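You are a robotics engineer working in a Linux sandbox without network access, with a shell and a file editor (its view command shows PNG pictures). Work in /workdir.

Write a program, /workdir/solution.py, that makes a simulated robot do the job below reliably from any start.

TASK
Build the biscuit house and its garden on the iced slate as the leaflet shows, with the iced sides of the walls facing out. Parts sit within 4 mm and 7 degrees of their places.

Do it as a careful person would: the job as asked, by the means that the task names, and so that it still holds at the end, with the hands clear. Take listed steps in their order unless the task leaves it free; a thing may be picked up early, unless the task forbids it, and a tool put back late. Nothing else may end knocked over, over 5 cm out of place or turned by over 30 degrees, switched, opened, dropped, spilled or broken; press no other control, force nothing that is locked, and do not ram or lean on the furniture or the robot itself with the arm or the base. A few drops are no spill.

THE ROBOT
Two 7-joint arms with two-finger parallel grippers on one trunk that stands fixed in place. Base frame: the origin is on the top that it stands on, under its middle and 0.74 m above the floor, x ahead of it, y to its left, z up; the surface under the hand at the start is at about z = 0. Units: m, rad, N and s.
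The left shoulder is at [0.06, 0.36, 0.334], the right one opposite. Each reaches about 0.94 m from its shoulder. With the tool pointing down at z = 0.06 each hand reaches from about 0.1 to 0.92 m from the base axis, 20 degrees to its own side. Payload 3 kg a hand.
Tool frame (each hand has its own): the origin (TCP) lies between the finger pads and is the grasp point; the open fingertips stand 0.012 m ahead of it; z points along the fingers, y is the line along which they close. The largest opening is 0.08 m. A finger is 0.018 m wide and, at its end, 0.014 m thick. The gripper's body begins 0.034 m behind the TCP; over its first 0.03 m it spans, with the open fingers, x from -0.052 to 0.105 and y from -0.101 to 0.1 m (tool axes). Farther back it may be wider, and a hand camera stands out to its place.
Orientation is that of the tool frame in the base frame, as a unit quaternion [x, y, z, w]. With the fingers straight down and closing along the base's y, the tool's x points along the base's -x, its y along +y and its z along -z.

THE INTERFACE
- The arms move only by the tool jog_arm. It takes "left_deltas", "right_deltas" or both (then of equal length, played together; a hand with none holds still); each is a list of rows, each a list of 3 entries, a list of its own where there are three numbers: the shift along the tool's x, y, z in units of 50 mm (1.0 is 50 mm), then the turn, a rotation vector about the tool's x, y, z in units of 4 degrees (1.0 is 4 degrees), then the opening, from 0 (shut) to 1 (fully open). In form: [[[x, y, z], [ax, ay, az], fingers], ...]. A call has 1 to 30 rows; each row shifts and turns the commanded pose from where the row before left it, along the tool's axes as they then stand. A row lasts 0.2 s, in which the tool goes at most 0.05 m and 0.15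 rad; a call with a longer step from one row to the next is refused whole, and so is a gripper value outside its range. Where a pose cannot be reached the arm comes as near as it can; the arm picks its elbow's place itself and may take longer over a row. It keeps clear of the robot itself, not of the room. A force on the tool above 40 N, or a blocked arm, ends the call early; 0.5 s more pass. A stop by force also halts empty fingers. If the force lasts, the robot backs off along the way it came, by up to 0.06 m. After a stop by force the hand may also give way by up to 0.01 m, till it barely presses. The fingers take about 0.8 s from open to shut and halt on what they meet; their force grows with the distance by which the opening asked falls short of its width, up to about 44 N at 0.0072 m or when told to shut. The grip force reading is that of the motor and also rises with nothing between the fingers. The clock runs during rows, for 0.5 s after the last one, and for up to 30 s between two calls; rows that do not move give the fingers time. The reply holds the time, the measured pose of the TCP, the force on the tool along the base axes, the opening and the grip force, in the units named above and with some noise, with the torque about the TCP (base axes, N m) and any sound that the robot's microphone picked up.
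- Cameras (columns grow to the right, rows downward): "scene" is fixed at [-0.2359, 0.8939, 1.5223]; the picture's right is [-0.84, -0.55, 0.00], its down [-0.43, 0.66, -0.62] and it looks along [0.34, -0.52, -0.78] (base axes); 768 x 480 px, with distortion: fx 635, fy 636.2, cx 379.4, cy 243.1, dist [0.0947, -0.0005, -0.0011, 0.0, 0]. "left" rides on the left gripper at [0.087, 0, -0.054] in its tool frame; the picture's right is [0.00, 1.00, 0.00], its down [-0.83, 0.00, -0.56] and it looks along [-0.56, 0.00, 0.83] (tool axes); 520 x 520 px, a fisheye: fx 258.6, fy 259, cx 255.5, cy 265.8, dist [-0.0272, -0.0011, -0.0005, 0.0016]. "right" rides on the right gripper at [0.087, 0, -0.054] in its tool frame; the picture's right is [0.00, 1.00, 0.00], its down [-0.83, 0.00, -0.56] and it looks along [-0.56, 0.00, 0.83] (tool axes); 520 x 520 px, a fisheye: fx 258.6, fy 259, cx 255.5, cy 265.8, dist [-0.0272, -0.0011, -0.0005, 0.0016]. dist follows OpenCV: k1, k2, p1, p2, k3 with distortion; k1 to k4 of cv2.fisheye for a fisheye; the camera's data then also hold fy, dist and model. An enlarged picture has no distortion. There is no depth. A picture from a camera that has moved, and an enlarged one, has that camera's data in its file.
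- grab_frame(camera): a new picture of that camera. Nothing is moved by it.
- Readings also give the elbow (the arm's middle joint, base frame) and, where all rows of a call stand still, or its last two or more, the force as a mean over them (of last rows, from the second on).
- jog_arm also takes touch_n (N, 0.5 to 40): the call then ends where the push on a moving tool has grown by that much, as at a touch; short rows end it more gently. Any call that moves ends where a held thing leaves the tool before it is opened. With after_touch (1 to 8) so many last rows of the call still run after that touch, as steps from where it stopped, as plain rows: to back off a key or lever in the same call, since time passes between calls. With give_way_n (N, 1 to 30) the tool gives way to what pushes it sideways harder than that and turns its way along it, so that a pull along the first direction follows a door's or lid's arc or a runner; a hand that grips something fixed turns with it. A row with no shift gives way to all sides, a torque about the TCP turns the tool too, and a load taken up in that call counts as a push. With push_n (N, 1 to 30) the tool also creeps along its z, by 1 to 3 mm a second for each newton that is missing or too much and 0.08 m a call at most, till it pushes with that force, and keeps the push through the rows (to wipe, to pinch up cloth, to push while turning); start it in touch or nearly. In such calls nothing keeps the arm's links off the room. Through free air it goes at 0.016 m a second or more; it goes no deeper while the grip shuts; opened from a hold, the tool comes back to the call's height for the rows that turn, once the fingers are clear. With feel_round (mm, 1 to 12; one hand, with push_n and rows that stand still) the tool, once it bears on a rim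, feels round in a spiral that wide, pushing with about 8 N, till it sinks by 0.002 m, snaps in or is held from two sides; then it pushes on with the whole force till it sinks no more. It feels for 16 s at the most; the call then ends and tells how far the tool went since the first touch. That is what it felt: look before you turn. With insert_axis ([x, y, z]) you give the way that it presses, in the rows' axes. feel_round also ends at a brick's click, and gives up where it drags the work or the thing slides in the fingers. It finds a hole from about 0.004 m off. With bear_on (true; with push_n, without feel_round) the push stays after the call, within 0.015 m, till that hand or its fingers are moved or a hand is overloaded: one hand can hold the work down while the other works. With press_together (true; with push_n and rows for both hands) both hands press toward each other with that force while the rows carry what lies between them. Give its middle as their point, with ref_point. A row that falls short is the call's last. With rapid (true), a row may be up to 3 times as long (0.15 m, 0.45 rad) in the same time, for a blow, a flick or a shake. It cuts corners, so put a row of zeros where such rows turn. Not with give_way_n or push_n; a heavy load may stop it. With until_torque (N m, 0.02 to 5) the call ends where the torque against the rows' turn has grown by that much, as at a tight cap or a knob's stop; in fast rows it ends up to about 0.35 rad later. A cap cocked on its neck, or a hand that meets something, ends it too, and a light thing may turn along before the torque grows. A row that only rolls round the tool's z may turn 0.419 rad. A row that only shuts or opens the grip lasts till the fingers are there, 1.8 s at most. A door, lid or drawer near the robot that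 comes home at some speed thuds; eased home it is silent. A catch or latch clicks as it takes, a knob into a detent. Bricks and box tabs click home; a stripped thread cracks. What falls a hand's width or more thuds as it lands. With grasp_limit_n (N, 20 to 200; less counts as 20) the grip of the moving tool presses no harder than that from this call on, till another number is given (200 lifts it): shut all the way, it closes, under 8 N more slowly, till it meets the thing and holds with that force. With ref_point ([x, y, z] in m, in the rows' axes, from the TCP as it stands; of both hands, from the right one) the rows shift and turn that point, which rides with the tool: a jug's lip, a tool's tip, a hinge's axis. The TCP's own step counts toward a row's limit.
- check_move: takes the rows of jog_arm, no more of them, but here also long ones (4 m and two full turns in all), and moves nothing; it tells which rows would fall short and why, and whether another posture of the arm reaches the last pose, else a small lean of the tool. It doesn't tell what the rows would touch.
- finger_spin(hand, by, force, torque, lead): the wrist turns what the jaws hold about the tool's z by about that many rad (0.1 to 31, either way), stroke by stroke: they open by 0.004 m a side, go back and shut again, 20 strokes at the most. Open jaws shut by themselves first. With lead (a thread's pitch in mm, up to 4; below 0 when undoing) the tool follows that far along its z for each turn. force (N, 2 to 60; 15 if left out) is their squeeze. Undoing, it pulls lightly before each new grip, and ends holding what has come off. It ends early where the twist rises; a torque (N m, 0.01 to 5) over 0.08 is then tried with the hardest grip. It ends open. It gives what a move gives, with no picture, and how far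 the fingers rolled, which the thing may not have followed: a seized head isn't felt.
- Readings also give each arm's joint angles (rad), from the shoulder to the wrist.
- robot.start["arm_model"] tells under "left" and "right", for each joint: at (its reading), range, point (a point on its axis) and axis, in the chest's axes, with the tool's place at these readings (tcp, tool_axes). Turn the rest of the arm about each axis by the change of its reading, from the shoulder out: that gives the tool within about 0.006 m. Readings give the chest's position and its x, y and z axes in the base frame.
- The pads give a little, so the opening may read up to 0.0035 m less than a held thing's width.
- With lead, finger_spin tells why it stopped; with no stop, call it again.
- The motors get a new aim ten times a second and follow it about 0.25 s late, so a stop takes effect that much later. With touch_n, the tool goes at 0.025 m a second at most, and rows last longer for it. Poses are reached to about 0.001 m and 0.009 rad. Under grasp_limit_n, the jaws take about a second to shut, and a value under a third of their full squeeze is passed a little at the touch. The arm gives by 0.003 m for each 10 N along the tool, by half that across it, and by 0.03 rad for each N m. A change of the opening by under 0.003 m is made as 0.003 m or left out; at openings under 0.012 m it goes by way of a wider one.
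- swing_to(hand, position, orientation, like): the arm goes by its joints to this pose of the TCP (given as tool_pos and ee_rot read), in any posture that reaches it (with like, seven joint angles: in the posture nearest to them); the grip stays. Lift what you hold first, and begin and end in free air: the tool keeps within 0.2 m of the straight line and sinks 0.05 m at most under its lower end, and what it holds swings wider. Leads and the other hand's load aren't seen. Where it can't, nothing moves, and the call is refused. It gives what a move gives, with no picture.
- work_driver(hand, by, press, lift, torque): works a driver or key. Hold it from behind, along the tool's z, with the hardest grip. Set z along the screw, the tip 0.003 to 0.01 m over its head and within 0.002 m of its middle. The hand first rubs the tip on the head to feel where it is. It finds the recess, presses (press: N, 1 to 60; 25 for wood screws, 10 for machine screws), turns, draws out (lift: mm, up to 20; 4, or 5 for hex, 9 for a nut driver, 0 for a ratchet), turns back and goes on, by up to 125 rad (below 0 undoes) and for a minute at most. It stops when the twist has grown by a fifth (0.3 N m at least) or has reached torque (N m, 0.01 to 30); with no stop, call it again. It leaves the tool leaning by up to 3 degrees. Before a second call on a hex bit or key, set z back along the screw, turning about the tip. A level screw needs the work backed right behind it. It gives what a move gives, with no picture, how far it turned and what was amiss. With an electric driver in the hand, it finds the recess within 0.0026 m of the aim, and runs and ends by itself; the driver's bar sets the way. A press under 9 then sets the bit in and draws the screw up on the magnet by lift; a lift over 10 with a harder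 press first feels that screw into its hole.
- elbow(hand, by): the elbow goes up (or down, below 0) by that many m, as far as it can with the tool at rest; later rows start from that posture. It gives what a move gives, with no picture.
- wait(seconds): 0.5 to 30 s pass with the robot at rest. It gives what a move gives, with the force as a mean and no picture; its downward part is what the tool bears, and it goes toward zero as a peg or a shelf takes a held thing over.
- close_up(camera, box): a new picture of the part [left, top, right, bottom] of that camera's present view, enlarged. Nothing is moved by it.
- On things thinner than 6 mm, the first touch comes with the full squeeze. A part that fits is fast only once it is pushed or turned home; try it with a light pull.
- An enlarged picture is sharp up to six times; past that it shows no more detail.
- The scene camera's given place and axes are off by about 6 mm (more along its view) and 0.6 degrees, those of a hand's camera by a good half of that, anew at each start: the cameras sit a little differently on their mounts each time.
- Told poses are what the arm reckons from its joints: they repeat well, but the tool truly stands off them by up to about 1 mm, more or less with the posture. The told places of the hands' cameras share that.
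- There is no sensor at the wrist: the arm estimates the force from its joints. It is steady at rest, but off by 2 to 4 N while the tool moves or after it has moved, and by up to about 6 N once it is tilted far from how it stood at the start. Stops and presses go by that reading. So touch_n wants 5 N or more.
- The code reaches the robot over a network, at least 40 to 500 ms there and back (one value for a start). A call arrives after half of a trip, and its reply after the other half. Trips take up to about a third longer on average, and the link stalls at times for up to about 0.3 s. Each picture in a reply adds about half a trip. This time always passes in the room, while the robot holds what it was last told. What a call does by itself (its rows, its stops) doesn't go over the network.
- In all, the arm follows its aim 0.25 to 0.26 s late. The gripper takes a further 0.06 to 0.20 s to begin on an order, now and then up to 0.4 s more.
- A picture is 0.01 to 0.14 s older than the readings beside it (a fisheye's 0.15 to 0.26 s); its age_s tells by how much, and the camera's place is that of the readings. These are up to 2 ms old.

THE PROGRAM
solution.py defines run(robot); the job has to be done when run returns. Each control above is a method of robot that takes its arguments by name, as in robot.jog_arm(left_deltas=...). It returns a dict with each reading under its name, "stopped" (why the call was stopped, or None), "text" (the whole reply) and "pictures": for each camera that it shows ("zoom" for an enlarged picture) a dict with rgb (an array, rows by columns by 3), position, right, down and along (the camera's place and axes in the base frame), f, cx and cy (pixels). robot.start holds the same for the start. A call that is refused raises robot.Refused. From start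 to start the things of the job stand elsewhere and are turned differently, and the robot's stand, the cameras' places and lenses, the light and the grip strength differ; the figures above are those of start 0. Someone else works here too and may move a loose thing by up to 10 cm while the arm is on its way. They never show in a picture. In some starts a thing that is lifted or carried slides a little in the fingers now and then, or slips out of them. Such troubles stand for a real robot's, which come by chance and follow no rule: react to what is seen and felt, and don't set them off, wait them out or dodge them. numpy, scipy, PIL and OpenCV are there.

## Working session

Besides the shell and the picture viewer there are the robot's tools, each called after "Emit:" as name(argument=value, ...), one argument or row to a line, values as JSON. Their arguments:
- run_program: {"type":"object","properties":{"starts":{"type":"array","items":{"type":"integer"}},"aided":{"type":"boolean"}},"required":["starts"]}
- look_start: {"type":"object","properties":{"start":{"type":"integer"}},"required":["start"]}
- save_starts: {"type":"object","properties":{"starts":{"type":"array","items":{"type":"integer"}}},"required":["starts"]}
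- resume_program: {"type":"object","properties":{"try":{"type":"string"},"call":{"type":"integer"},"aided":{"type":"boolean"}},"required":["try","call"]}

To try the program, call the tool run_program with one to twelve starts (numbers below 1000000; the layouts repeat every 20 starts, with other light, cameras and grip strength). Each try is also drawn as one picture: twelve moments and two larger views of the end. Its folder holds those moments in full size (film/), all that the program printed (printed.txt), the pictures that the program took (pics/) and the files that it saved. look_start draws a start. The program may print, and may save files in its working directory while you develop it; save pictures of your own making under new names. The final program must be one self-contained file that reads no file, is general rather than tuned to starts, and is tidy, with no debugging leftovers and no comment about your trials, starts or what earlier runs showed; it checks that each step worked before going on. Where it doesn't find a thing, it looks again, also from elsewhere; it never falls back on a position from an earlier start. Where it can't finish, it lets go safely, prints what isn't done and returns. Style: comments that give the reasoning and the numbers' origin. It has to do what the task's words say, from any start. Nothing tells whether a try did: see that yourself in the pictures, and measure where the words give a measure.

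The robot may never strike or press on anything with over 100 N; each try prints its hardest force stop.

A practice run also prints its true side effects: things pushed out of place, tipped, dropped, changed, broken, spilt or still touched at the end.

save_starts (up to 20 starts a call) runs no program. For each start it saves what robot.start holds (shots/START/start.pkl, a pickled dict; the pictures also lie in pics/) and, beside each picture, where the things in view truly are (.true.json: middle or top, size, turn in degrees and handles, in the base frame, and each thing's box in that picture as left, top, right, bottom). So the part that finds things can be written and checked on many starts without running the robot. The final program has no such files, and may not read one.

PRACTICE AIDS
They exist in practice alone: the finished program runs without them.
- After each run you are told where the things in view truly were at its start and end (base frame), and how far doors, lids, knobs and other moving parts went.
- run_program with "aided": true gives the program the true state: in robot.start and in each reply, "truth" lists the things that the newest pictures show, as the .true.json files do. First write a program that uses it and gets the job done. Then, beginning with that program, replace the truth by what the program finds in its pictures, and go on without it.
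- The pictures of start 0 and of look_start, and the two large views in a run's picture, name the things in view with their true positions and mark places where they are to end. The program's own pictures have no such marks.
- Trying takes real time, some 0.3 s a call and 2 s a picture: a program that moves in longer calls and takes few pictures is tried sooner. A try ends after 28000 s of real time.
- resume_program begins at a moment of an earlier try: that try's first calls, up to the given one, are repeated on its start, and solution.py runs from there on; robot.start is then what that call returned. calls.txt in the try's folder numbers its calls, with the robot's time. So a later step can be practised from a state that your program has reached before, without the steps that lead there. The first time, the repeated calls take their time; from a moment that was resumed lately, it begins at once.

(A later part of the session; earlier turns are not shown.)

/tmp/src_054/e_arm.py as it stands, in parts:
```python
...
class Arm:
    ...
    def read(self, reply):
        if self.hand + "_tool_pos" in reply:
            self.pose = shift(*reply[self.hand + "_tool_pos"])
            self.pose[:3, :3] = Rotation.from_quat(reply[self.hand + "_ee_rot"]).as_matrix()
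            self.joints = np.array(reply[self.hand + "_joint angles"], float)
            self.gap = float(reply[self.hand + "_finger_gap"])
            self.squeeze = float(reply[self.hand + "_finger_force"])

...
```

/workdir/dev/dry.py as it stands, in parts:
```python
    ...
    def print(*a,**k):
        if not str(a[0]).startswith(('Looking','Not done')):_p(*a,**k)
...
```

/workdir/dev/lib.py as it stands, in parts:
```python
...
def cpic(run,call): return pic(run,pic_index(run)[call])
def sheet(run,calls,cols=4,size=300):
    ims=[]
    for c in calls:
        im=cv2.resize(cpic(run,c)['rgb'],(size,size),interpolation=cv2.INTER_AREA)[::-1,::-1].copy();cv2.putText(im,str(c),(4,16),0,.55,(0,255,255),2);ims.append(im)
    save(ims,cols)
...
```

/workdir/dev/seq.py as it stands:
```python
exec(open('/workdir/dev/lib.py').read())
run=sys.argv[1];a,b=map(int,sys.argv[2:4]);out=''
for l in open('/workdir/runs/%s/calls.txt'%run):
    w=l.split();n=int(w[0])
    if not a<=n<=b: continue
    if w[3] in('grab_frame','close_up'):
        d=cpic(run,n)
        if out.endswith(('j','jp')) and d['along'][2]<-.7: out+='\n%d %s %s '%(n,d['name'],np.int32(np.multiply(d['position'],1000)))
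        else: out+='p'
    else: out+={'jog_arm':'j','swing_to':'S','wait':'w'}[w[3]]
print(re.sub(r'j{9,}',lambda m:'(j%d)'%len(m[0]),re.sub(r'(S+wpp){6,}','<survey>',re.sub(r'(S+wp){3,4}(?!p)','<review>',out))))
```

```bash
cd /workdir && sed -n 2405,2909p solution.py
```

```text
                    view.told = scene.slate @ inv(slate) @ view.told
                return [fit[0] for fit in fits]
            view = self.overview(arms[0])
            scene.set_slate(spot_slate(view))
            scene.set_slate(fit_slate(view, scene.slate, scene.part_solids())[0])
        raise Trouble("the slate was not found")

# ---------------------------------------------------------------- building

TOLERANCE = 0.0032, radians(5.5)    # the task's 4 mm and 7 degrees, less what measuring may be off by
SEATED = 0.003, radians(4)          # a part is let go only this near the end of its way
UNMOVED = 0.002, radians(3)         # two measurements of the same grasp agree this well
MENDABLE = 0.008, radians(31)       # a part this near its place is set right without lifting it out
# After a jam the aim is varied by about half the play of a groove, along the slate's axes.
RETRIES = [(0, 0), (0, 0), (0.0007, 0.0007), (-0.0007, -0.0007)]
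AWKWARD = 4.5       # the cost of a plan with several clearances near their least
SPARE_MOVES = 32    # two for each part, for staging, mending and mishaps
MOST_SHOVES = 14    # a part that is wedged gives way by only a few millimetres at a time


class Builder:
    def __init__(self, robot):
        by_hand = {}
        for hand in HANDS:
            by_hand[hand] = Arm(hand, robot, by_hand)
        self.arms = list(by_hand.values())
        self.scene = Scene(self.arms)
        self.pilot = Pilot(self.scene)
        self.lookout = Lookout(self.arms, self.pilot)
        self.steps = leaflet()
        self.places = [place for step in self.steps for place in step]
        self.mishaps = Trouble, robot.Refused
        self.taken_from = None      # for the part in a hand: the arm's postures, its pose and the grasp then
        self.pinched_at = []        # where the fingers have closed since they last let go of something
        self.must_review = self.must_survey = False

    def holder(self):
        return next((arm for arm in self.arms if arm.load), None)

    def prepare(self):
        views = [view for arm in self.arms for view in self.lookout.calibrate(arm)]
        self.lookout.survey(self.places, views)
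        self.scene.remember(views)

    def open_places(self):
        """Those of the first step that is not yet done."""
        return next(filter(None, ([place for place in step if not place.is_done] for step in self.steps)), [])

    def build(self):
        """Fills the places in their order. What is built is measured again after a step of several
        parts, after the stars and before any mending; after a mishap the other parts are looked for anew, too."""
        impasses = 0
        for _ in range(len(self.places) + SPARE_MOVES):
            try:
                views = self.review() if self.must_review else []
                empty = [place for place in self.places if not place.part]
                if self.must_survey and empty and not self.holder():
                    self.lookout.survey(empty, views + self.lookout.all_bench_views(-25 * impasses))
                    self.must_survey = False
                if not (places := self.open_places()):
                    return
                place = min(places, key=lambda place: place.is_deferred)
                self.fill(place)
                impasses = 0
                is_milestone = places == [place] and places not in self.steps or place.kind is STARS[-1]
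                if place.part and (is_milestone or not place.is_done):
                    self.must_review = True
            except self.mishaps as mishap:
                impasses += isinstance(mishap, Impasse)
                if impasses == 3:
                    raise
                print("Looking again: %s." % mishap)
                self.must_review = self.must_survey = True

    def errors(self, part, place):
        return deviation(part.kind, part.pose, self.scene.slate @ place.pose)

    def plan(self, part, way, failures=(), options=None):
        holder = self.holder()
        return plan_move(self.scene, [holder] if holder else self.arms, part, self.scene.slate @ way, failures, options,
                         held=holder and (holder.grasp, holder.gap))

    def best_plan(self, parts, place):
        """The plan for one of these parts to reach the place, by one hand or else by two, and that part.
        Without a plan, it gives the part that has fallen, if any."""
        plans = [(plan, part) for part in parts if (plan := self.plan(part, place.way, place.failures))]
        if plans:
            return min(plans, key=lambda choice: choice[0].cost)
        part = min(parts, key=lambda part: part.pose[2, 2])
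        if self.holder() or part.is_upright or part.kind not in PANELS:
            return None, part
        return plan_handover(self.scene, self.arms, part, self.scene.slate @ place.way, place.failures), part

    def fill(self, place):
        """Makes one move towards filling this place."""
        holder = self.holder()
        parts = [holder.load] if holder else [part for part in self.scene.parts if not part.place]
        parts = [part for part in parts if part.kind is place.kind]
        if holder and (place.part or not parts or len(place.failures) % 2 == 0):
            return self.put_back()      # a second failure calls for a new grasp
        if place.part:
            return self.mend(place.part, place)
        if not parts:
            raise Impasse("no %s was found" % place.kind.name)
        for part in parts:
            if not holder and is_within(self.errors(part, place), MENDABLE):
                return self.judge(part, place)
        plan, part = self.best_plan(parts, place)
        if holder:
            return self.deliver(plan, place) if plan else self.put_back()
        if not (plan or place.is_deferred) and any(other.kind is not place.kind for other in self.open_places()):
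            place.is_deferred = True        # taking the step's other parts away may make room
            return
        if (not plan or plan.cost > AWKWARD + 2 * bool(plan.sequel)) and self.ease(part, place, plan):
            return
        if not plan:
            raise Impasse("no grasp suits the %s" % place.kind.name)
        if self.grip(plan, part):
            self.deliver(self.hand_over(plan, place) if plan.sequel else plan, place)

    def deliver(self, plan, place):
        place.failures.append((plan.arm, plan.grasp))       # it counts as one until it has worked
        self.carry(plan)
        self.put(plan, place, place.way)
        place.failures.pop()

    def hand_over(self, offer, place):
        """Passes the fallen biscuit that one hand has just gripped to the other hand; gives that one's plan."""
        giver, taker, part = offer.arm, offer.arm.other, offer.arm.load
        place.failures.append((giver, offer.grasp))
        self.carry(offer)
        if part.kind is WALL:
            self.lookout.gauge_aloft(giver)
            if part.pose[2, 1] > 0 and self.lookout.is_upside_down(giver):
                (postures, pose, grasp), flip = self.taken_from, turned(WALL, np.eye(4), pi * Y)
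                giver.grasp, self.taken_from = flip @ giver.grasp, (postures, pose @ flip, flip @ grasp)
        offer = plan_handover(self.scene, self.arms, part, self.scene.slate @ place.way, ())
        taker.set_fingers(TAKING_GAP)
        if not (offer and self.pilot.visit(giver, offer.putting) and self.pilot.go(taker, offer.sequel.taking[0])):
            raise Trouble("the hands can't meet")
        plan, away = offer.sequel, shift(z=-STAND_OFF)
        for distance in (0.03, 0.0):
            taker.rest()
            tool = self.lookout.offered(giver)[0] @ plan.grasp
            taker.move(tool @ shift(z=-0.025), tool @ shift(z=-distance), pace=SLOW, guard=GUARD)
        if apart(taker.pose, tool)[0] < 0.004:
            taker.pinch([0])
        if not 0.002 < taker.gap < plan.width + 0.004:
            taker.set_fingers(TAKING_GAP)
            taker.move(taker.pose @ away, pace=SLOW)
            raise Trouble("the other hand did not get hold of the %s" % part.kind.name)
        giver.load, taker.load, taker.hold = None, part, (taker.gap, taker.squeeze)
        taker.grasp, self.taken_from = plan.grasp, (plan.putting, self.scene.slate @ place.pose, plan.grasp)
        giver.set_fingers(offer.opening)
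        for arm in (giver, taker):
            arm.move(arm.pose @ shift(z=-0.02), pace=SLOW)
            arm.move(arm.pose @ shift(z=0.02) @ away)
        place.failures.pop()
        return plan

    def mend(self, part, place):
        """Takes a part that sits a little off, lifts it by 2 mm and sets it right."""
        seat = nearest_turn(part.kind, inv(self.scene.slate) @ part.pose, place.pose)
        way = [raised(seat, 0.002)] * 2 + [seat]
        plan = self.plan(part, way, options=grasps(part, seated_grips(part.kind)))
        if not plan and self.clear_round(part):
            return
        place.mendings += 1 if plan else 2
        if not plan:
            self.judge(part, place)
        elif self.grip(plan, part):
            self.put(plan, place, way)

    def ease(self, part, place, awkward_plan):
        """Prepares a part that no grasp brings to its place, or only an awkward one: it is set down
        elsewhere, a neighbour is taken out of the way, or it is shoved into the open. Tells whether
        one of these was tried."""
        scene, seat = self.scene, (self.scene.slate @ place.pose)[:3, 3]

        def is_easier():
            plan = self.best_plan([part], place)[0]
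            return plan and (not awkward_plan or plan.cost < awkward_plan.cost - 1)

        if part.kind is STICK and abs(part.pose[2, 2]) < 0.1:       # either end may be its top
            as_seen = part.pose
            scene.lay(part, turned(STICK, as_seen, pi * X))
            if is_easier():
                return True
            part.pose = as_seen
        if part.kind is ROLL and self.draw_out(part, is_easier) or not awkward_plan and self.stage(part, is_easier):
            return True
        for neighbour in self.loose_parts_round(part):
            if min(norm(neighbour.middle - spot) for spot in (part.middle, seat)) < 0.15 + part.kind.radius:
                scene.parts.remove(neighbour)
                is_in_the_way = is_easier()
                scene.parts.append(neighbour)
                if is_in_the_way and self.stage(neighbour, is_easier):
                    return True
        place.shoves += 1
        is_low = part.kind in STARS or part.pose[2, 2] < 0.9
        if is_low and place.shoves <= (3 if awkward_plan else MOST_SHOVES) and self.shove(part):
            return True
        # It may take more than one neighbour to make room. The last resort is a shove that may topple
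        # the part, or that promises nothing better than a change.
        return not awkward_plan and (self.clear_round(part) or place.shoves <= MOST_SHOVES and self.shove(part, -0.05))

    def loose_parts_round(self, part):
        loose = [other for other in self.scene.parts if other.kind.is_loose and not other.place and other is not part]
        return sorted(loose, key=lambda other: norm(other.middle - part.middle))

    def clear_round(self, part):
        """Takes a loose thing out of a hand's reach of this part, or shoves it off if it lies right there.
        Tells whether there was a way to try that."""
        for other in self.loose_parts_round(part):
            distance = norm(other.middle - part.middle)
            if distance < 0.19 and self.stage(other, lambda: norm(other.middle - part.middle) > 0.2) \
                    or distance < part.kind.radius + other.kind.radius and self.shove(other):
                return True
        return False

    def stage(self, part, is_helpful):
        """Moves a part to a free spot, upright or lying, if there is one where that helps."""
        scene, kind, start, flat = self.scene, part.kind, part.pose, lying_flat(part)
        points = apply(flat, kind.mesh.points)
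        lying = shift(*-points.mean(0)[:2], -points[:, 2].min()) @ flat
        stances = [np.eye(4)] * (kind.is_loose or kind in (ROOF, ROLL))
        stances += [turn(a * Z) @ lying for a in around(8) if (kind.is_round or kind in PANELS) and start[2, 2] < 0.9]
        solids = scene.solids(without=part) + scene.columns
        options = sorted(((grasp, width, cost) for grasp, width, cost in any_grasps(part)
                          if np.isfinite(crowding([start @ grasp], width + 0.006, solids))), key=lambda option: option[2])
        for spot, stance in itertools.product(scene.free_spots(part)[:6] if options else [], stances):
            stop = shift(*spot) @ stance
            way = [inv(scene.slate) @ raised(stop, height) for height in (0.015, 0.006, 0.001)]
            plan = self.plan(part, way, options=options[:80] if kind in PANELS else None)
            scene.lay(part, stop)
            helps, part.pose = plan and plan.cost < AWKWARD + 2 * (kind in PANELS) and is_helpful(), start
            if helps:
                if self.grip(plan, part):
                    self.lift(plan.arm)
                    self.set_down(plan.putting, plan.arm.kinematics.forward(plan.putting[-1])[0][0])
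                return True
        return False

    def draw_out(self, part, is_helpful):
        """Draws the roll along its rests by an end, if that helps: a light pinch there would not carry it.
        Once past the farther rest, it tips down to the board by about 6 degrees."""
        scene, start = self.scene, part.pose
        is_on_rests = part.is_upright and start[2, 3] - scene.floor(part.middle) > ROLL.rest / 2
        for length in (0.055, -0.055, 0.032, -0.032):
            stop = shift(*length * level(yaw_of(start))) @ start
            way = [raised(pose, 0.001) for pose in (start, blend(start, stop, 0.5), stop)]
            plan = plan_move(scene, self.arms, part, way, options=grasps(part, roll_grips(math.copysign(0.055, length))))
            tipped = turn(is_on_rests * np.sign(length * (abs(length) - ROLL_RESTS)) * radians(6) * Y)
            scene.lay(part, stop @ tipped)
            helps, part.pose = plan and is_helpful(), start
            if helps:
                if self.grip(plan, part):
                    arm = plan.arm
                    arm.move(*(pose @ inv(start) @ arm.pose for pose in way), pace=SLOW, guard=2 * GUARD)
                    scene.lay(part, raised(arm.pose @ inv(arm.grasp), -0.002) @ tipped)
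                    scene.parts.append(part)
                    self.let_go(arm, plan.opening)
                return True
        return False

    def shove(self, part, least_gain=0.005):
        """Moves a part into the open with a fingertip; tells whether there was a way to try that."""
        plan, step = plan_shove(self.scene, self.arms, part, least_gain)
        if not plan:
            return False
        arm, pose, planned, is_on_top = plan.arm, part.pose, part.pose @ plan.grasp, not plan.width
        touched = min(part.kind.mesh.points, key=fingers(plan.opening).at(plan.grasp).distance)
        self.approach(plan, part, raised(planned, APPROACH))
        self.scene.dead_ends.append((arm, planned))     # should the part stay where it is
        tool = shift(*apply(part.pose - pose, part.kind.middle if is_on_top else touched)) @ planned
        self.descend(arm, raised(tool, 0.008 * is_on_top), part)
        if is_on_top:
            arm.move(raised(tool, -0.004), pace=CREEP, guard=GUARD)
            tool = raised(arm.pose, -0.0012)        # about 5 N, by the arm's give
        arm.move(tool, shift(*step) @ tool, pace=SLOW, guard=GUARD * (3 if is_on_top else 1))
        part.pose = shift(*arm.pose[:2, 3] - tool[:2, 3]) @ part.pose
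        arm.move(shift(*0.01 * Z - 0.003 * unit(step)) @ arm.pose, pace=SLOW)
        arm.move(raised(arm.pose, APPROACH))
        self.must_review = self.must_survey = True
        return True

    def approach(self, plan, part, tool, pinches=()):
        """Brings the hand to this pose over the part, and measures the part from there."""
        is_there = self.pilot.visit(plan.arm, plan.taking)
        if is_there and pinches:
            plan.arm.set_exactly(pinches[-1] + round(plan.opening - pinches[-1], 3))
        else:
            plan.arm.opening = plan.opening
        if not (is_there and (plan.arm.move(tool) or plan.arm.move(tool, pace=SLOW, guard=GUARD))):
            self.scene.dead_ends.append((plan.arm, tool))
            raise Trouble("the way to the %s is blocked" % part.kind.name)
        if not self.lookout.confirm(plan.arm, part):
            self.scene.dead_ends.append((plan.arm, tool))
            if not part.place:
                self.scene.parts.remove(part)
            raise Trouble("the %s is no longer where it was seen" % part.kind.name)

    def descend(self, arm, tool, part):
        """The last of the way to a part. The force reading may jump by itself, but not twice at one spot."""
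        if not any(arm.move(tool, pace=SLOW, guard=GUARD) or apart(arm.pose, tool)[0] < 0.002 for _ in range(2)):
            self.scene.dead_ends.append((arm, tool))
            arm.move(backed_off(arm.pose, APPROACH))
            raise Trouble("the hand met something on its way to the %s" % part.kind.name)

    def grip(self, plan, part):
        """Closes the fingers on the part. Gives False if it lies so differently that the plan is void."""
        arm, planned, name = plan.arm, part.pose, part.kind.name
        # Each pinch that has left the part lying here makes the next one deeper.
        deeper = 0.0003 * sum(norm(spot - part.middle) < 0.005 for spot in self.pinched_at)
        pinches = [plan.width - short - deeper for short in part.kind.pinches]
        self.approach(plan, part, backed_off(part.pose @ plan.grasp, APPROACH), pinches)
        tool = part.pose @ plan.grasp
        if part.kind in (STICK, SNOWMAN) and part.is_upright:       # its own turn doesn't matter
            tool = shift(*part.pose[:3, 3] - planned[:3, 3]) @ planned @ plan.grasp
        solids = self.scene.solids(without=part).grown(-0.001)      # measuring again shifts it by about that
        if not is_within(apart(tool, planned @ plan.grasp), (0.006, radians(8))) \
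                or np.isinf(crowding([tool], arm.opening, solids, part.solids)):
            return False
        arm.move(backed_off(tool, 0.025))
        arm.settle(backed_off(tool, 0.025), 0.0007)
        self.descend(arm, tool, part)
        arm.pinch(pinches or [0])
        if not 0.8 * plan.width - 0.003 < arm.gap < plan.width + 0.004:
            self.let_go(arm, plan.opening)
            raise Trouble("the fingers did not get hold of the %s" % name)
        arm.load, arm.grasp, arm.hold = part, inv(part.pose) @ arm.pose, (arm.gap, arm.squeeze)
        self.taken_from = plan.taking, part.pose, arm.grasp
        self.pinched_at.append(part.middle)
        self.scene.parts.remove(part)
        if part.place:
            part.place.part, part.place = None, None
        return True

    def lift(self, arm):
        """Draws the part slowly out of its rack, and takes it up to the top of the hand's way down."""
        top = arm.kinematics.forward(self.taken_from[0][0])[0][0]
        if arm.pose[2, 3] < top[2, 3] - 0.025:
            arm.move(raised(arm.pose, 0.02), pace=SLOW)
            arm.move(raised(arm.pose, top[2, 3] - arm.pose[2, 3]))

    def carry(self, plan):
        self.lift(plan.arm)
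        if not self.pilot.visit(plan.arm, plan.putting):
            raise Trouble("the way to the slate is blocked")

    def let_go(self, arm, opening):
        arm.load, self.pinched_at = None, []
        arm.set_fingers(max(opening, 0.016))
        arm.move(backed_off(arm.pose, 0.025), pace=SLOW)
        arm.move(backed_off(arm.pose, APPROACH - 0.025))

    def put_back(self):
        """Returns the part in the hand to where it was taken. The hand finds its old pose more exactly
        than a picture tells the grasp, so that only counts where the part has clearly slid."""
        postures, pose, grasp = self.taken_from
        if not is_within(apart(grasp, self.holder().grasp), (0.004, radians(4))):
            grasp = self.holder().grasp
        self.set_down(postures, raised(pose @ grasp, 0.001))

    def set_down(self, postures, tool):
        """Sets the part in the hand down on the bench, or into its rack, at this pose of the tool."""
        arm = self.holder()
        part = arm.load
        if not self.pilot.visit(arm, postures):
            raise Trouble("the way to the bench is blocked")
        arm.move(raised(tool, min(0.09, arm.pose[2, 3] - tool[2, 3])))
        if arm.move(raised(tool, 0.025), pace=SLOW, guard=GUARD):
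            arm.settle(raised(tool, 0.025))
        if not arm.move(tool, pace=CREEP, guard=GUARD) and not part.kind.is_loose and is_upright(tool @ inv(arm.grasp)):
            arm.feel_in()
        self.scene.lay(part, arm.pose @ inv(arm.grasp))
        self.scene.parts.append(part)
        self.let_go(arm, arm.gap + 2 * RELEASE_ROOM + 0.002)

    def put(self, plan, place, way):
        """Lowers the part in the hand along this way, lets it go at its end and looks at it there."""
        arm, part, scene = plan.arm, plan.arm.load, self.scene
        kind = part.kind
        planned = arm.kinematics.forward(plan.putting[-1])[0][0]

        def tool_at(pose):
            return min((scene.slate @ pose @ turn(angle * Z) @ arm.grasp for angle in kind.turns),
                       key=lambda tool: apart(tool, planned)[1])

        def is_at(pose, limits):
            return is_within(apart(arm.pose, tool_at(pose)), limits)

        def bring(*poses, pace=SLOW):
            """A part that sits far otherwise than planned would take the hand among the other things."""
            tool, solids = tool_at(end), scene.solids().grown(-0.0015)      # half of the palm's margin may go
            if not is_within(apart(tool, planned), (0.025, radians(20))) \
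                    or np.isinf(crowding([backed_off(tool, 0.002)], arm.gap + 0.002, solids)):
                raise Trouble("the %s has shifted in the fingers" % kind.name)
            return arm.move(*map(tool_at, poses), pace=pace, guard=None if pace == FAST else GUARD)

        *upper, hover, mouth, end = way
        self.lookout.post_watcher(arm, Part(kind, scene.slate @ place.pose), np.r_[[arm.joints], plan.putting])
        self.lookout.gauge(arm, is_known=False)
        if kind in STARS and way is place.way:
            end = raised(place.pose, star_drop(kind, arm.grasp))
        if arm.pose[2, 3] > tool_at(way[0])[2, 3] + 0.02 and not bring(raised(way[0], 0.015), pace=FAST):
            raise Trouble("the way down to the slate is blocked")
        for pose in upper:
            bring(pose)
        went_down = None        # the grasp with which the hand last got to the end of the way
        for offset in RETRIES:
            for _ in range(3):
                bring(hover)
                views = self.lookout.gauge(arm)
                if is_at(hover, (0.002, radians(2))):
                    break
            aim = shift(*offset) @ self.stick_offset(place, views)
            bring(aim @ mouth)
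            arm.settle(tool_at(aim @ mouth))
            bring(aim @ blend(mouth, end, min(1, 0.010 / apart(mouth, end)[0])), end, pace=CREEP)
            if place.is_slot and arm.pose[2, 3] > tool_at(end)[2, 3] + 0.003:
                arm.feel_in()
            # Down there, much of the part is hidden. So a doubt is settled by a look from higher up:
            # a part that has been all the way down and has not moved in the fingers does go in.
            grasp, is_down = arm.grasp, is_at(end, SEATED)
            if is_down and went_down is not None and is_within(deviation(kind, inv(went_down), inv(grasp)), UNMOVED):
                break
            self.lookout.gauge(arm)
            if is_within(deviation(kind, part.pose, scene.slate @ end), SEATED):
                break
            arm.move(raised(arm.pose, mouth[2, 3] - (inv(scene.slate) @ part.pose)[2, 3]), pace=SLOW)
            if is_down:
                arm.grasp = went_down = grasp
        else:
            raise Trouble("the %s does not go into its place" % kind.name)
        if not place.is_slot and not is_at(end, (0.001, radians(1.5))):
            arm.move(tool_at(end), pace=CREEP, guard=GUARD)
        part.pose = scene.slate @ place.pose @ inv(end) @ inv(scene.slate) @ arm.pose @ inv(arm.grasp)
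        scene.parts.append(part)
        self.let_go(arm, arm.gap + 2 * RELEASE_ROOM + 0.002)
        if not (self.lookout.inspect(arm, part, place) and is_within(self.errors(part, place), MENDABLE)):
            raise Trouble("the %s did not stay in its place" % kind.name)
        self.judge(part, place)

    def stick_offset(self, place, views):
        """For a part of the tree: how far the stick's top leans off the socket, in the slate's frame."""
        if not (self.scene.trunk() and place.is_in_tree):
            return np.eye(4)
        self.lookout.measure_trunk(views, self.holder().load.solids)
        top = apply(inv(self.scene.slate) @ self.scene.trunk().pose, (STICK_TOP - SEAT) * Z)
        return shift(*top[:2] - SOCKET)

    def judge(self, part, place):
        """Counts a place as done if its part sits well, or if it sits near and mending has been tried enough."""
        errors = self.errors(part, place)
        place.part, part.place = (part, place) if is_within(errors, MENDABLE) else (None, None)
        place.is_done = is_within(errors, MENDABLE if place.mendings > 1 else TOLERANCE)

    def review(self):
        """Measures all that is built from several sides, and opens the places again where it is amiss.
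        Walls under a roof can't be seen, but they can't have been moved either; nor can a star have left
        the stick. Gives the views."""
        if self.holder():
            self.pilot.go(self.holder(), PARKING[0])
        views = self.lookout.slate_views()
        built = [place for place in self.places if place.part]
        kinds = [place.kind for place in built]
        for place in built:
            if place.kind is WALL and ROOF in kinds:
                continue
            if place.kind is STICK and STARS[0] in kinds:
                self.lookout.measure_trunk(views, Solids())
            elif self.lookout.remeasure(place.part, place, views):
                self.judge(place.part, place)
            elif place.kind not in STARS:
                self.scene.parts.remove(place.part)
                place.part, place.is_done, self.must_survey = None, False, True
        self.must_review = False
        return views

    def finish(self):
        """Lets go of what is still held, takes the hands away and tells what is amiss."""
        try:
            if self.holder():
                self.put_back()
            for arm in self.arms:
                self.pilot.go(arm, PARKING[0])
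        except self.mishaps as mishap:
            print("While clearing away: %s." % mishap)
        for place in self.places:
            if not place.part:
                print("Not done: the %s is not in its place." % place.kind.name)
            elif not is_within(errors := self.errors(place.part, place), TOLERANCE):
                print("In doubt: the %s seems %.1f mm and %.0f degrees off."
                      % (place.kind.name, 1000 * errors[0], math.degrees(errors[1])))


def run(robot):
    builder = Builder(robot)
    try:
        builder.prepare()
        builder.build()
    except builder.mishaps as mishap:
        print("Stopped: %s." % mishap)
    builder.finish()
```

```bash
cd /workdir && export OMP_NUM_THREADS=1 && grep -n "def sheet" -A14 dev/lib.py; python dev/seq.py 054_start193 380 910 | cut -c1-150; python -c "
exec(open('/workdir/dev/lib.py').read())
sheet('054_start193',[1144,1249,1365,1480,1702,1757,1953,2052,2125,2147,2204,2259,2314,2411,2430,2482])"
```

```text
160:def sheet(run,calls,cols=4,size=300):
161-    ims=[]
162-    for c in calls:
163-        im=cv2.resize(cpic(run,c)['rgb'],(size,size),interpolation=cv2.INTER_AREA)[::-1,::-1].copy();cv2.putText(im,str(c),(4,16),0,.55,(0,255,255),2);ims.append(im)
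164-    save(ims,cols)
165-def rview(run,call,eye,gap=.08,others=Solids()):
166-    d=cpic(run,call);tool=camera_pose(d)@inv(eye.mount)
167-    return View(d,eye,(PALM+fingers(gap)).at(tool)+MAST+others)
168-def reyes(run):
169-    f='/tmp/eyes_%s.pkl'%run;b=Builder(KinRobot(num(run)));C=list(pic_index(run));out=[]
170-    old=pickle.load(open(f,'rb')) if os.path.exists(f) else None
171-    for i,a in enumerate(b.arms):
172-        d=json.load(open('/workdir/runs/%s/pics/000_%s.json'%(run,a.hand)));d['rgb']=np.zeros((520,520,3));a.eye.lens=Lens(d)
173-        if old: a.eye.correction,a.eye.white,s=old[i]
174-        else:
jppjjjjjppjjjppjSSSS(j24)
424 zoom [ 451 -132  191] jjjjjjjjSjSSwppjjp
443 left [117 113 179] jjjjjp
450 left [124 113 162] jjjjp
456 left [109  93 219] jj<review>Sj
477 zoom [251 475 180] jjjjjjSSSS(j10)SS(j24)
524 zoom [258 439 194] (j15)S(j11)
552 zoom [256 433 189] jS(j12)
567 zoom [258 436 190] (j10)SSSwppj<review><survey>S(j13)
649 zoom [261 421 190] (j9)SSwppjjp
667 left [250 130 229] jjjjp
673 left [251 130 214] jjjp
678 left [253 130 274] Sj
681 zoom [ 506 -416  185] (j9)SSjSwppjjp
701 right [453 137 156] jjjjjp
708 right [455 137 131] jjjp
713 right [455 137 191] jjSSSSj
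721 zoom [269 -26 134] jjjjjjjjSSjSSwppjjp
741 left [328  80 200] jp
744 left [327  81 201] jjjjjjp
752 left [326  81 138] jjjp
757 left [326  79 197] jSj
761 zoom [ 240 -316  177] jjjjjjjSSjSwppjjp
779 right [335 100 206] jjjjp
785 right [336  99 147] jjjp
790 right [336 101 208] jjSSSSSj
799 zoom [ 353 -187  137] jjjjjjSjSSSwppjjp
817 left [468  94 165] jjjp
822 left [467  93 116] jjjp
827 left [467  93 176] jSSj
832 zoom [ 221 -376  183] jjjjjjjSwpSwpjSSwpSwp<survey>S(j21)
910 zoom [ 289 -371  188] 
```

View /workdir/pics/m.png

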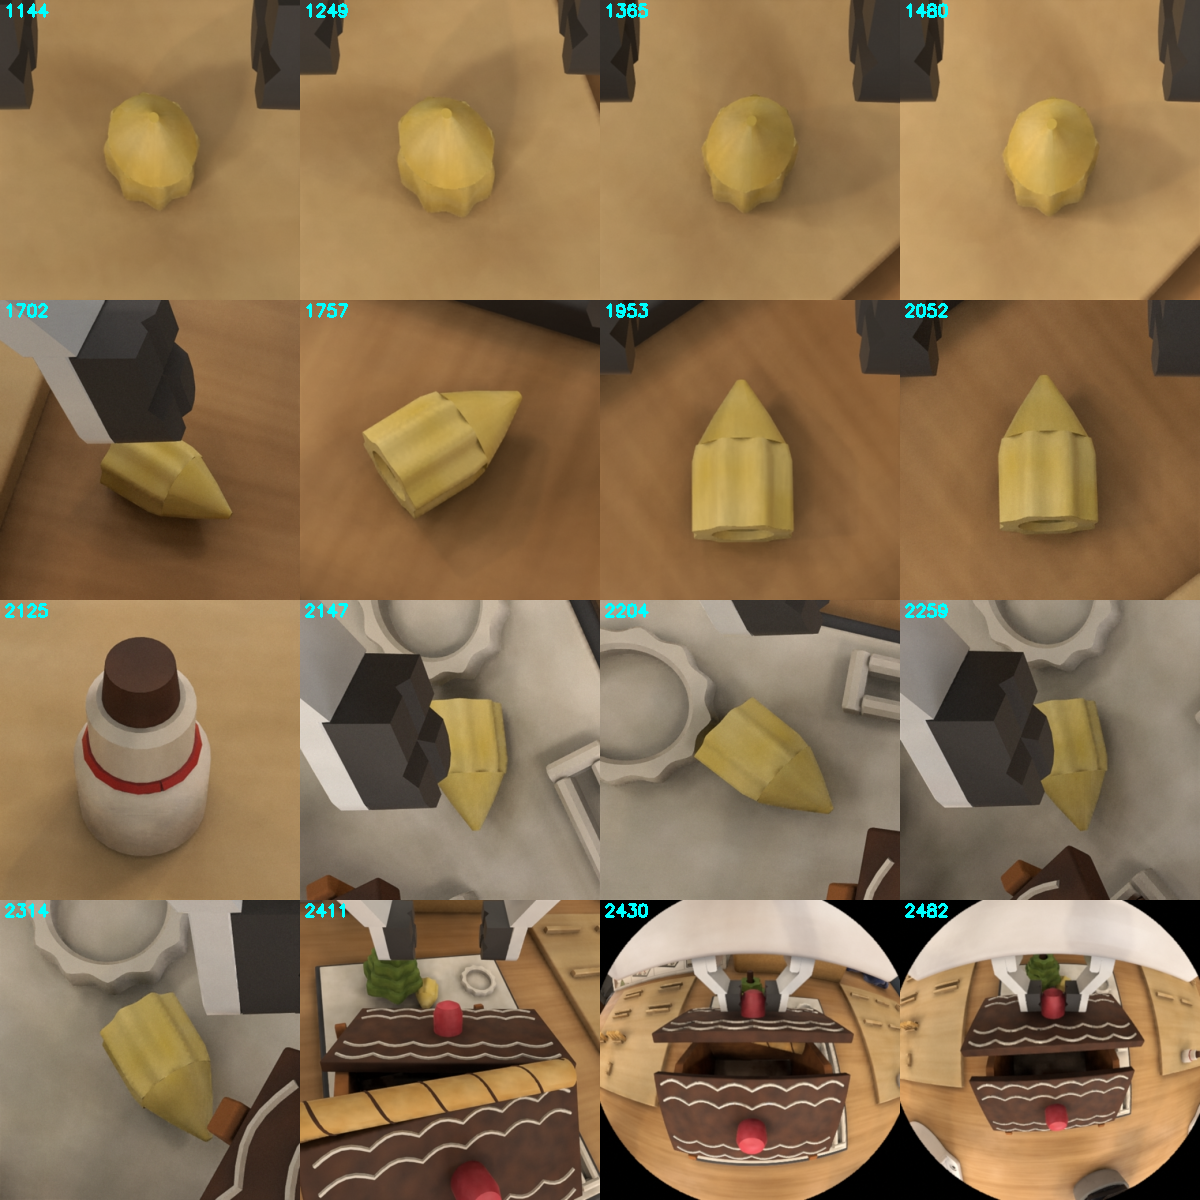

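```bash
cd /workdir && grep -n -i "pinch" solution.py | head -40; grep -n "def pinch" -B32 -A34 solution.py; grep -n "^TIP" -B6 -A6 solution.py
```

```text
262:    board, so high above that as `rest` says; a part without one may lie about anywhere. pinches: for
266:    def __init__(self, name, colours, lofts, solids, grips, turns, leans, rack=None, rest=0.0, pinches=()):
268:        self.grips, self.turns, self.leans, self.pinches = grips, turns, np.radians(leans), pinches
312:LIGHT_PINCH, FIRM_PINCH = (-0.0015, -0.0005, 0.0005), (0.0027,)
349:            union(box(0.031, 0.005, (-0.008, 0)).at(shift(y=y)) for y in (-0.04, 0.04)), rest=0.008, pinches=FIRM_PINCH)
360:            rest=0.007, pinches=LIGHT_PINCH)
374:           around(16), WIDE_LEANS, pinches=LIGHT_PINCH)
877:    def pinch(self, openings):
2438:        self.pinched_at = []        # where the fingers have closed since they last let go of something
2551:            taker.pinch([0])
2649:        """Draws the roll along its rests by an end, if that helps: a light pinch there would not carry it.
2691:    def approach(self, plan, part, tool, pinches=()):
2694:        if is_there and pinches:
2695:            plan.arm.set_exactly(pinches[-1] + round(plan.opening - pinches[-1], 3))
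2717:        # Each pinch that has left the part lying here makes the next one deeper.
2718:        deeper = 0.0003 * sum(norm(spot - part.middle) < 0.005 for spot in self.pinched_at)
2719:        pinches = [plan.width - short - deeper for short in part.kind.pinches]
2720:        self.approach(plan, part, backed_off(part.pose @ plan.grasp, APPROACH), pinches)
2731:        arm.pinch(pinches or [0])
2737:        self.pinched_at.append(part.middle)
2756:        arm.load, self.pinched_at = None, []
845-        if "left the tool" in (reply["stopped"] or ""):     # a part that was given up has fallen at last
846-            return self.swing(joints)
847-        if reply["stopped"]:
848-            back = np.clip(before - self.joints, -0.08, 0.08)
849-            self.move(self.kinematics.forward(self.joints + back)[0][0])
850-            raise Trouble("the %s arm was stopped on its way" % self.hand)
851-        return True
852-
853-    def rest(self):
854-        """Arm and fingers still creep by up to 1 mm for half a second after a move."""
855-        self.call("wait", seconds=0.5)
856-
857-    def set_fingers(self, opening):
858-        self.opening = float(np.clip(opening, 0, MAX_GAP))
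859-        still = [[0, 0, 0], [0, 0, 0], self.opening / MAX_GAP]
860-        self.call("jog_arm", **{self.hand + "_deltas": [still] * 4}, grasp_limit_n=NO_LIMIT if opening else GRIP_FORCE)
861-
862-    def set_exactly(self, opening):
863-        """Sets a small opening to about 0.2 mm, in free air. The jaws move by whole millimetres, but
864-        a stroke of over 40 mm ends anywhere within half a millimetre, so that is repeated until it
865-        suits. The gap reads in steps of up to 0.4 mm, so it is read at several openings."""
866-        for i in range(40):
867-            self.set_fingers(MAX_GAP - 0.001 * (i % 5))
868-            misses = []
869-            for wider in (0.004, 0.011, 0.007, 0):
870-                self.set_fingers(opening + wider)
871-                misses.append(self.gap - self.opening)
872-                if abs(np.mean(misses)) > 0.00006 + 0.00001 * i + 0.00025 / len(misses):
873-                    break
874-            else:
875-                return
876-
877:    def pinch(self, openings):
878-        """Closes the fingers to each of these openings in turn; they make no steps under 3 mm."""
879-        for opening in openings:
880-            if self.opening < opening + 0.003:
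881-                self.set_fingers(self.opening + 0.003)
882-            self.set_fingers(opening)
883-
884-    def open_wide(self):
885-        """Takes the fingers out of the middle of the camera's picture."""
886-        if self.opening < MAX_GAP:
887-            self.set_fingers(MAX_GAP)
888-
889-    def snap(self, points=None):
890-        """A picture, enlarged to these points unless they fill most of the fisheye anyway."""
891-        box = None if points is None else self.eye.box_round(points, self.pose)
892-        if box is None or box[2] - box[0] > 360:
893-            picture = self.call("grab_frame", camera=self.hand)["pictures"][self.hand]
894-        else:
895-            picture = self.call("close_up", camera=self.hand, box=box)["pictures"]["zoom"]
896-        own_hand = (PALM + fingers(self.gap)).at(self.pose)
897-        return View(picture, self.eye, own_hand + self.bodies().beyond(self.pose[:3, 3], 0.25) + MAST
898-                    + self.other.bodies())
899-
900-# ---------------------------------------------------------------- fitting models to edges
901-
902-def edge_normals(view, points, tangents, outward):
903-    """The pixels of edge points, and the edge's outward normals in the picture."""
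904-    pixels = view.project(points)
905-    normals = unit(view.project(points + 1e-4 * tangents) - pixels)[:, ::-1] * [1, -1]
906-    return pixels, normals * np.sign(((view.project(points + 1e-4 * outward) - pixels) * normals).sum(1))[:, None]
907-
908-
909-def profiles(view, image, points, tangents, outward, reach):
910-    """The image across each edge point, from inside to outside, averaged a little along the edge.
911-    Gives the points' pixels, their normals, the offsets along those, and the values there."""
300-                 (0.0605, 0.048), (0.003, 0.088)]
301-GABLE_SOLIDS = union([box(0.050, 0.003, (0, 0.055)), box(0.0695, 0.003, (0.040, 0.0545))] + [
302-    box((0, side * 0.069), 0.003, (-0.030, 0)).at(shift(z=0.089) @ turn(side * ROOF_PITCH * Y))
303-    for side in (1, -1)])
304-FENCE_OUTLINE = [(0.025, 0)] + [(0.025 - 0.00625 * i, 0.032 if i % 2 else 0.027) for i in range(5)]
305-STAR_SECTION = (1.0, 0.925, 0.832, 0.795, 0.832, 0.925) * 6     # every 10 degrees, a point on +x
306:TIP_SECTION = (0.855, 0.875, 0.95, 1.0, 0.95, 0.875) * 8        # a valley on +x
307-STAR_THICKNESS = 0.011
308-ALONG_X = turn(pi / 2 * Y)
309-WIDE_LEANS, SMALL_LEANS = (*range(-30, 60, 10), 58), range(-30, 40, 10)
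310-# The pads press with 2 to 4 N for each mm. At about 3 N the jaws may snap shut with their full force,
311-# so a grip stays well under that (the first two tries only centre the part) or goes straight past it.
312-LIGHT_PINCH, FIRM_PINCH = (-0.0015, -0.0005, 0.0005), (0.0027,)
--
362-             post(0.004, (0, 0.072)), grips(around(12), 0.058, 0.008) + grips(around(12), 0.036, 0.008, cost=1.5),
363-             around(12), SMALL_LEANS, post(0.011, (0, 0.015)))
364-STARS = [star("large star", 0.0285), star("medium star", 0.02375), star("small star", 0.019),
365-         star("tiny star", 0.01425)]
366-# The tip has eight ribs and, like a star, sits best with a valley towards each pad. Beside a board's
367-# edge the fingers may have to take it higher up, where they hold less of it.
368:TIP = Kind("meringue tip", "meringue",
369-           [lathe([(0.011, 0), (0.011, 0.017)], TIP_SECTION) + lathe([(0.010, 0.0171), (0.001, 0.033)], (1.0,) * 48)],
370-           post(0.010, (0, 0.020)) + post(0.006, (0.020, 0.033)),
371-           [g for height, cost in ((0.0105, 0.0), (0.015, 0.7), (0.020, 2.5))
372-            for askew, width in ((0, 0.019), (-1, 0.020), (1, 0.020), (2, 0.0205))
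373-            for g in grips(around(8) + askew * pi / 16, height, width, cost=cost + 3 * abs(askew))],
374-           around(16), WIDE_LEANS, pinches=LIGHT_PINCH)
```

```bash
cd /workdir && export OMP_NUM_THREADS=1 && awk '$1>=826 && $1<=1180 && ($4=="close_up")' runs/054_start193/calls.txt | tr '\n' ';'; echo; awk '($1>=908 && $1<=934)||($1>=1156 && $1<=1176)||($1>=1286&&$1<=1305)' runs/054_start193/calls.txt | awk '{printf "%s:%s:%s ",$1,$2,substr($4,1,1)}'; echo; ls runs/054_start193/pics | sed -n 200,206p; cat runs/054_start193/pics/$(ls runs/054_start193/pics | grep json | sed -n 200p)
```

```text
826 1391.3 s close_up;832 1410.1 s close_up;842 1431.4 s close_up;845 1436.5 s close_up;850 1445.2 s close_up;853 1450.4 s close_up;859 1462.0 s close_up;863 1466.7 s close_up;867 1474.8 s close_up;871 1478.5 s close_up;875 1482.2 s close_up;879 1487.2 s close_up;883 1495.3 s close_up;887 1499.2 s close_up;910 1565.2 s close_up;934 1608.4 s close_up;951 1639.7 s close_up;959 1652.1 s close_up;964 1657.8 s close_up;971 1672.4 s close_up;974 1676.7 s close_up;980 1686.7 s close_up;983 1691.8 s close_up;995 1730.0 s close_up;1000 1737.8 s close_up;1003 1742.9 s close_up;1009 1754.0 s close_up;1012 1759.1 s close_up;1018 1771.2 s close_up;1022 1775.8 s close_up;1026 1784.0 s close_up;1030 1787.7 s close_up;1034 1791.4 s close_up;1038 1796.4 s close_up;1042 1804.5 s close_up;1046 1808.4 s close_up;1067 1868.1 s close_up;1082 1899.5 s close_up;1087 1906.8 s close_up;1090 1911.7 s close_up;1094 1917.3 s close_up;1097 1922.5 s close_up;1103 1934.0 s close_up;1107 1938.7 s close_up;1111 1946.8 s close_up;1115 1950.5 s close_up;1119 1954.2 s close_up;1123 1959.1 s close_up;1127 1967.3 s close_up;1131 1971.1 s close_up;1144 2013.5 s close_up;1158 2047.0 s close_up;1174 2074.3 s close_up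;1180 2085.4 s close_up;
908:1563.5:j 909:1565.1:j 910:1565.2:c 911:1566.6:j 912:1567.4:j 913:1569.4:j 914:1571.1:j 915:1572.5:j 916:1574.2:j 917:1575.6:j 918:1577.7:j 919:1579.4:j 920:1581.6:j 921:1583.0:s 922:1584.4:j 923:1588.4:j 924:1589.3:j 925:1590.1:j 926:1591.0:j 927:1596.6:j 928:1598.4:j 929:1600.4:j 930:1601.5:j 931:1604.8:j 932:1606.4:s 933:1608.2:j 934:1608.4:c 1156:2045.2:j 1157:2046.9:j 1158:2047.0:c 1159:2048.4:j 1160:2049.2:j 1161:2050.0:j 1162:2050.9:j 1163:2052.9:j 1164:2054.5:j 1165:2055.9:j 1166:2057.3:j 1167:2058.8:j 1168:2060.4:j 1169:2062.0:j 1170:2064.1:j 1171:2067.3:s 1172:2073.1:s 1173:2074.2:w 1174:2074.3:c 1175:2074.6:g 1176:2078.8:s 1286:2310.7:j 1287:2312.3:j 1288:2312.4:c 1289:2313.8:j 1290:2314.6:j 1291:2315.4:j 1292:2317.5:j 1293:2319.1:j 1294:2320.5:j 1295:2322.2:j 1296:2323.6:j 1297:2325.0:j 1298:2326.7:j 1299:2328.7:j 1300:2331.3:s 1301:2337.8:s 1302:2338.9:w 1303:2339.0:c 1304:2339.3:g 1305:2342.9:s 
1257_zoom.png
1260_zoom.json
1260_zoom.png
1265_left.json
1265_left.png
1266_zoom.json
1266_zoom.png
{"position": [0.3603, -0.4894, 0.3424], "right": [-0.9844, 0.1757, -0.0028], "down": [0.1439, 0.8147, 0.5618], "along": [0.1009, 0.5527, -0.8272], "f": 258.6, "cx": 255.5, "cy": 265.8, "fy": 259.0, "dist": [-0.0272, -0.0011, -0.0005, 0.0016], "model": "fisheye", "age_s": 0.21}
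```

```bash
cd /workdir && export OMP_NUM_THREADS=1 && awk '$1>=1385 && $1<=1645 && ($4=="close_up") {printf "%s ",$1}' runs/054_start193/calls.txt; python -c "
exec(open('/workdir/dev/lib.py').read())
L=[l.split() for l in open('/workdir/runs/054_start193/calls.txt')]
cs=[int(w[0]) for i,w in enumerate(L) if w[3]=='close_up' and 830<int(w[0])<1700 and all(v[3]=='jog_arm' for v in L[i-6:i])]
print(cs)
for c in cs:
    d=cpic('054_start193',c);print(c,np.round(d['position'],3),np.round(d['right'],2),np.round(d['along'],2))
sheet('054_start193',[832]+[c for c in cs if c!=959])"
```

```text
1395 1412 1417 1420 1424 1427 1433 1437 1441 1445 1449 1453 1457 1461 1480 1489 1502 1508 1511 1517 1520 1526 1530 1534 1538 1542 1546 1550 1554 1580 1604 1618 1623 1626 1630 1633 1639 1643 [910, 959, 995, 1067, 1144, 1158, 1249, 1272, 1288, 1365, 1395, 1480, 1489, 1580, 1604]
910 [ 0.29  -0.371  0.188] [-0.46  0.89 -0.  ] [-0.09 -0.05 -0.99]
959 [ 0.121 -0.003  0.226] [-0.34  0.94 -0.  ] [ 0.74  0.27 -0.61]
995 [ 0.363 -0.242  0.112] [ 0.38 -0.93  0.  ] [-0.75 -0.31 -0.58]
1067 [ 0.397 -0.274  0.111] [ 0.69 -0.73 -0.  ] [-0.59 -0.56 -0.58]
1144 [ 0.277 -0.341  0.182] [ 0.03  1.   -0.  ] [ 0.07 -0.01 -1.  ]
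1158 [ 0.28  -0.332  0.181] [ 0.31  0.95 -0.  ] [ 0.07 -0.02 -1.  ]
1249 [ 0.271 -0.327  0.173] [ 0.32  0.95 -0.  ] [ 0.17 -0.06 -0.98]
1272 [ 0.272 -0.34   0.174] [ 0.1  1.  -0. ] [ 0.14 -0.01 -0.99]
1288 [ 0.282 -0.362  0.181] [-0.36  0.93 -0.  ] [ 0.07  0.03 -1.  ]
1365 [ 0.293 -0.378  0.182] [-0.73  0.68 -0.  ] [ 0.05  0.05 -1.  ]
1395 [ 0.418 -0.308  0.112] [ 0.36 -0.93  0.  ] [-0.76 -0.29 -0.58]
1480 [ 0.292 -0.376  0.181] [-0.69  0.73 -0.  ] [ 0.06  0.05 -1.  ]
1489 [ 0.281 -0.362  0.181] [-0.33  0.94  0.  ] [ 0.07  0.03 -1.  ]
1580 [ 0.398 -0.275  0.111] [ 0.67 -0.74 -0.  ] [-0.6  -0.54 -0.58]
1604 [ 0.413 -0.298  0.112] [ 0.46 -0.89  0.  ] [-0.72 -0.37 -0.59]
```

View /workdir/pics/m.png

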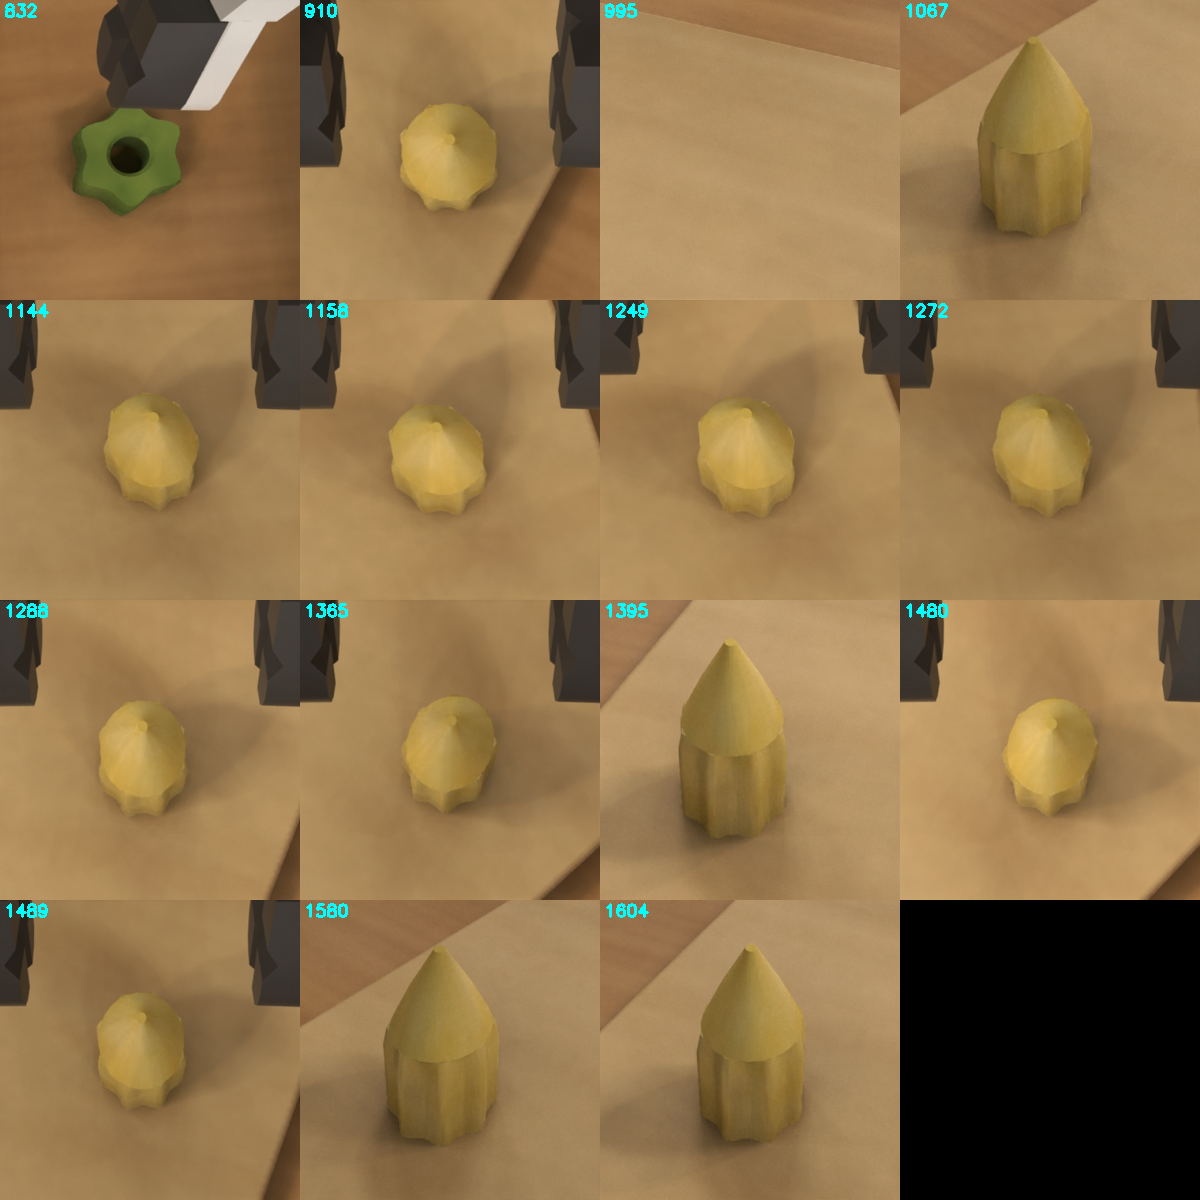

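```bash
cd /workdir && cmp solution.py /tmp/final_054.py && printf 'def run(robot):\n    print({k: v for k, v in robot.start.items() if "finger" in k})\n    robot.wait(seconds=0.5)\n' > solution.py
```

```text
(no output)
```

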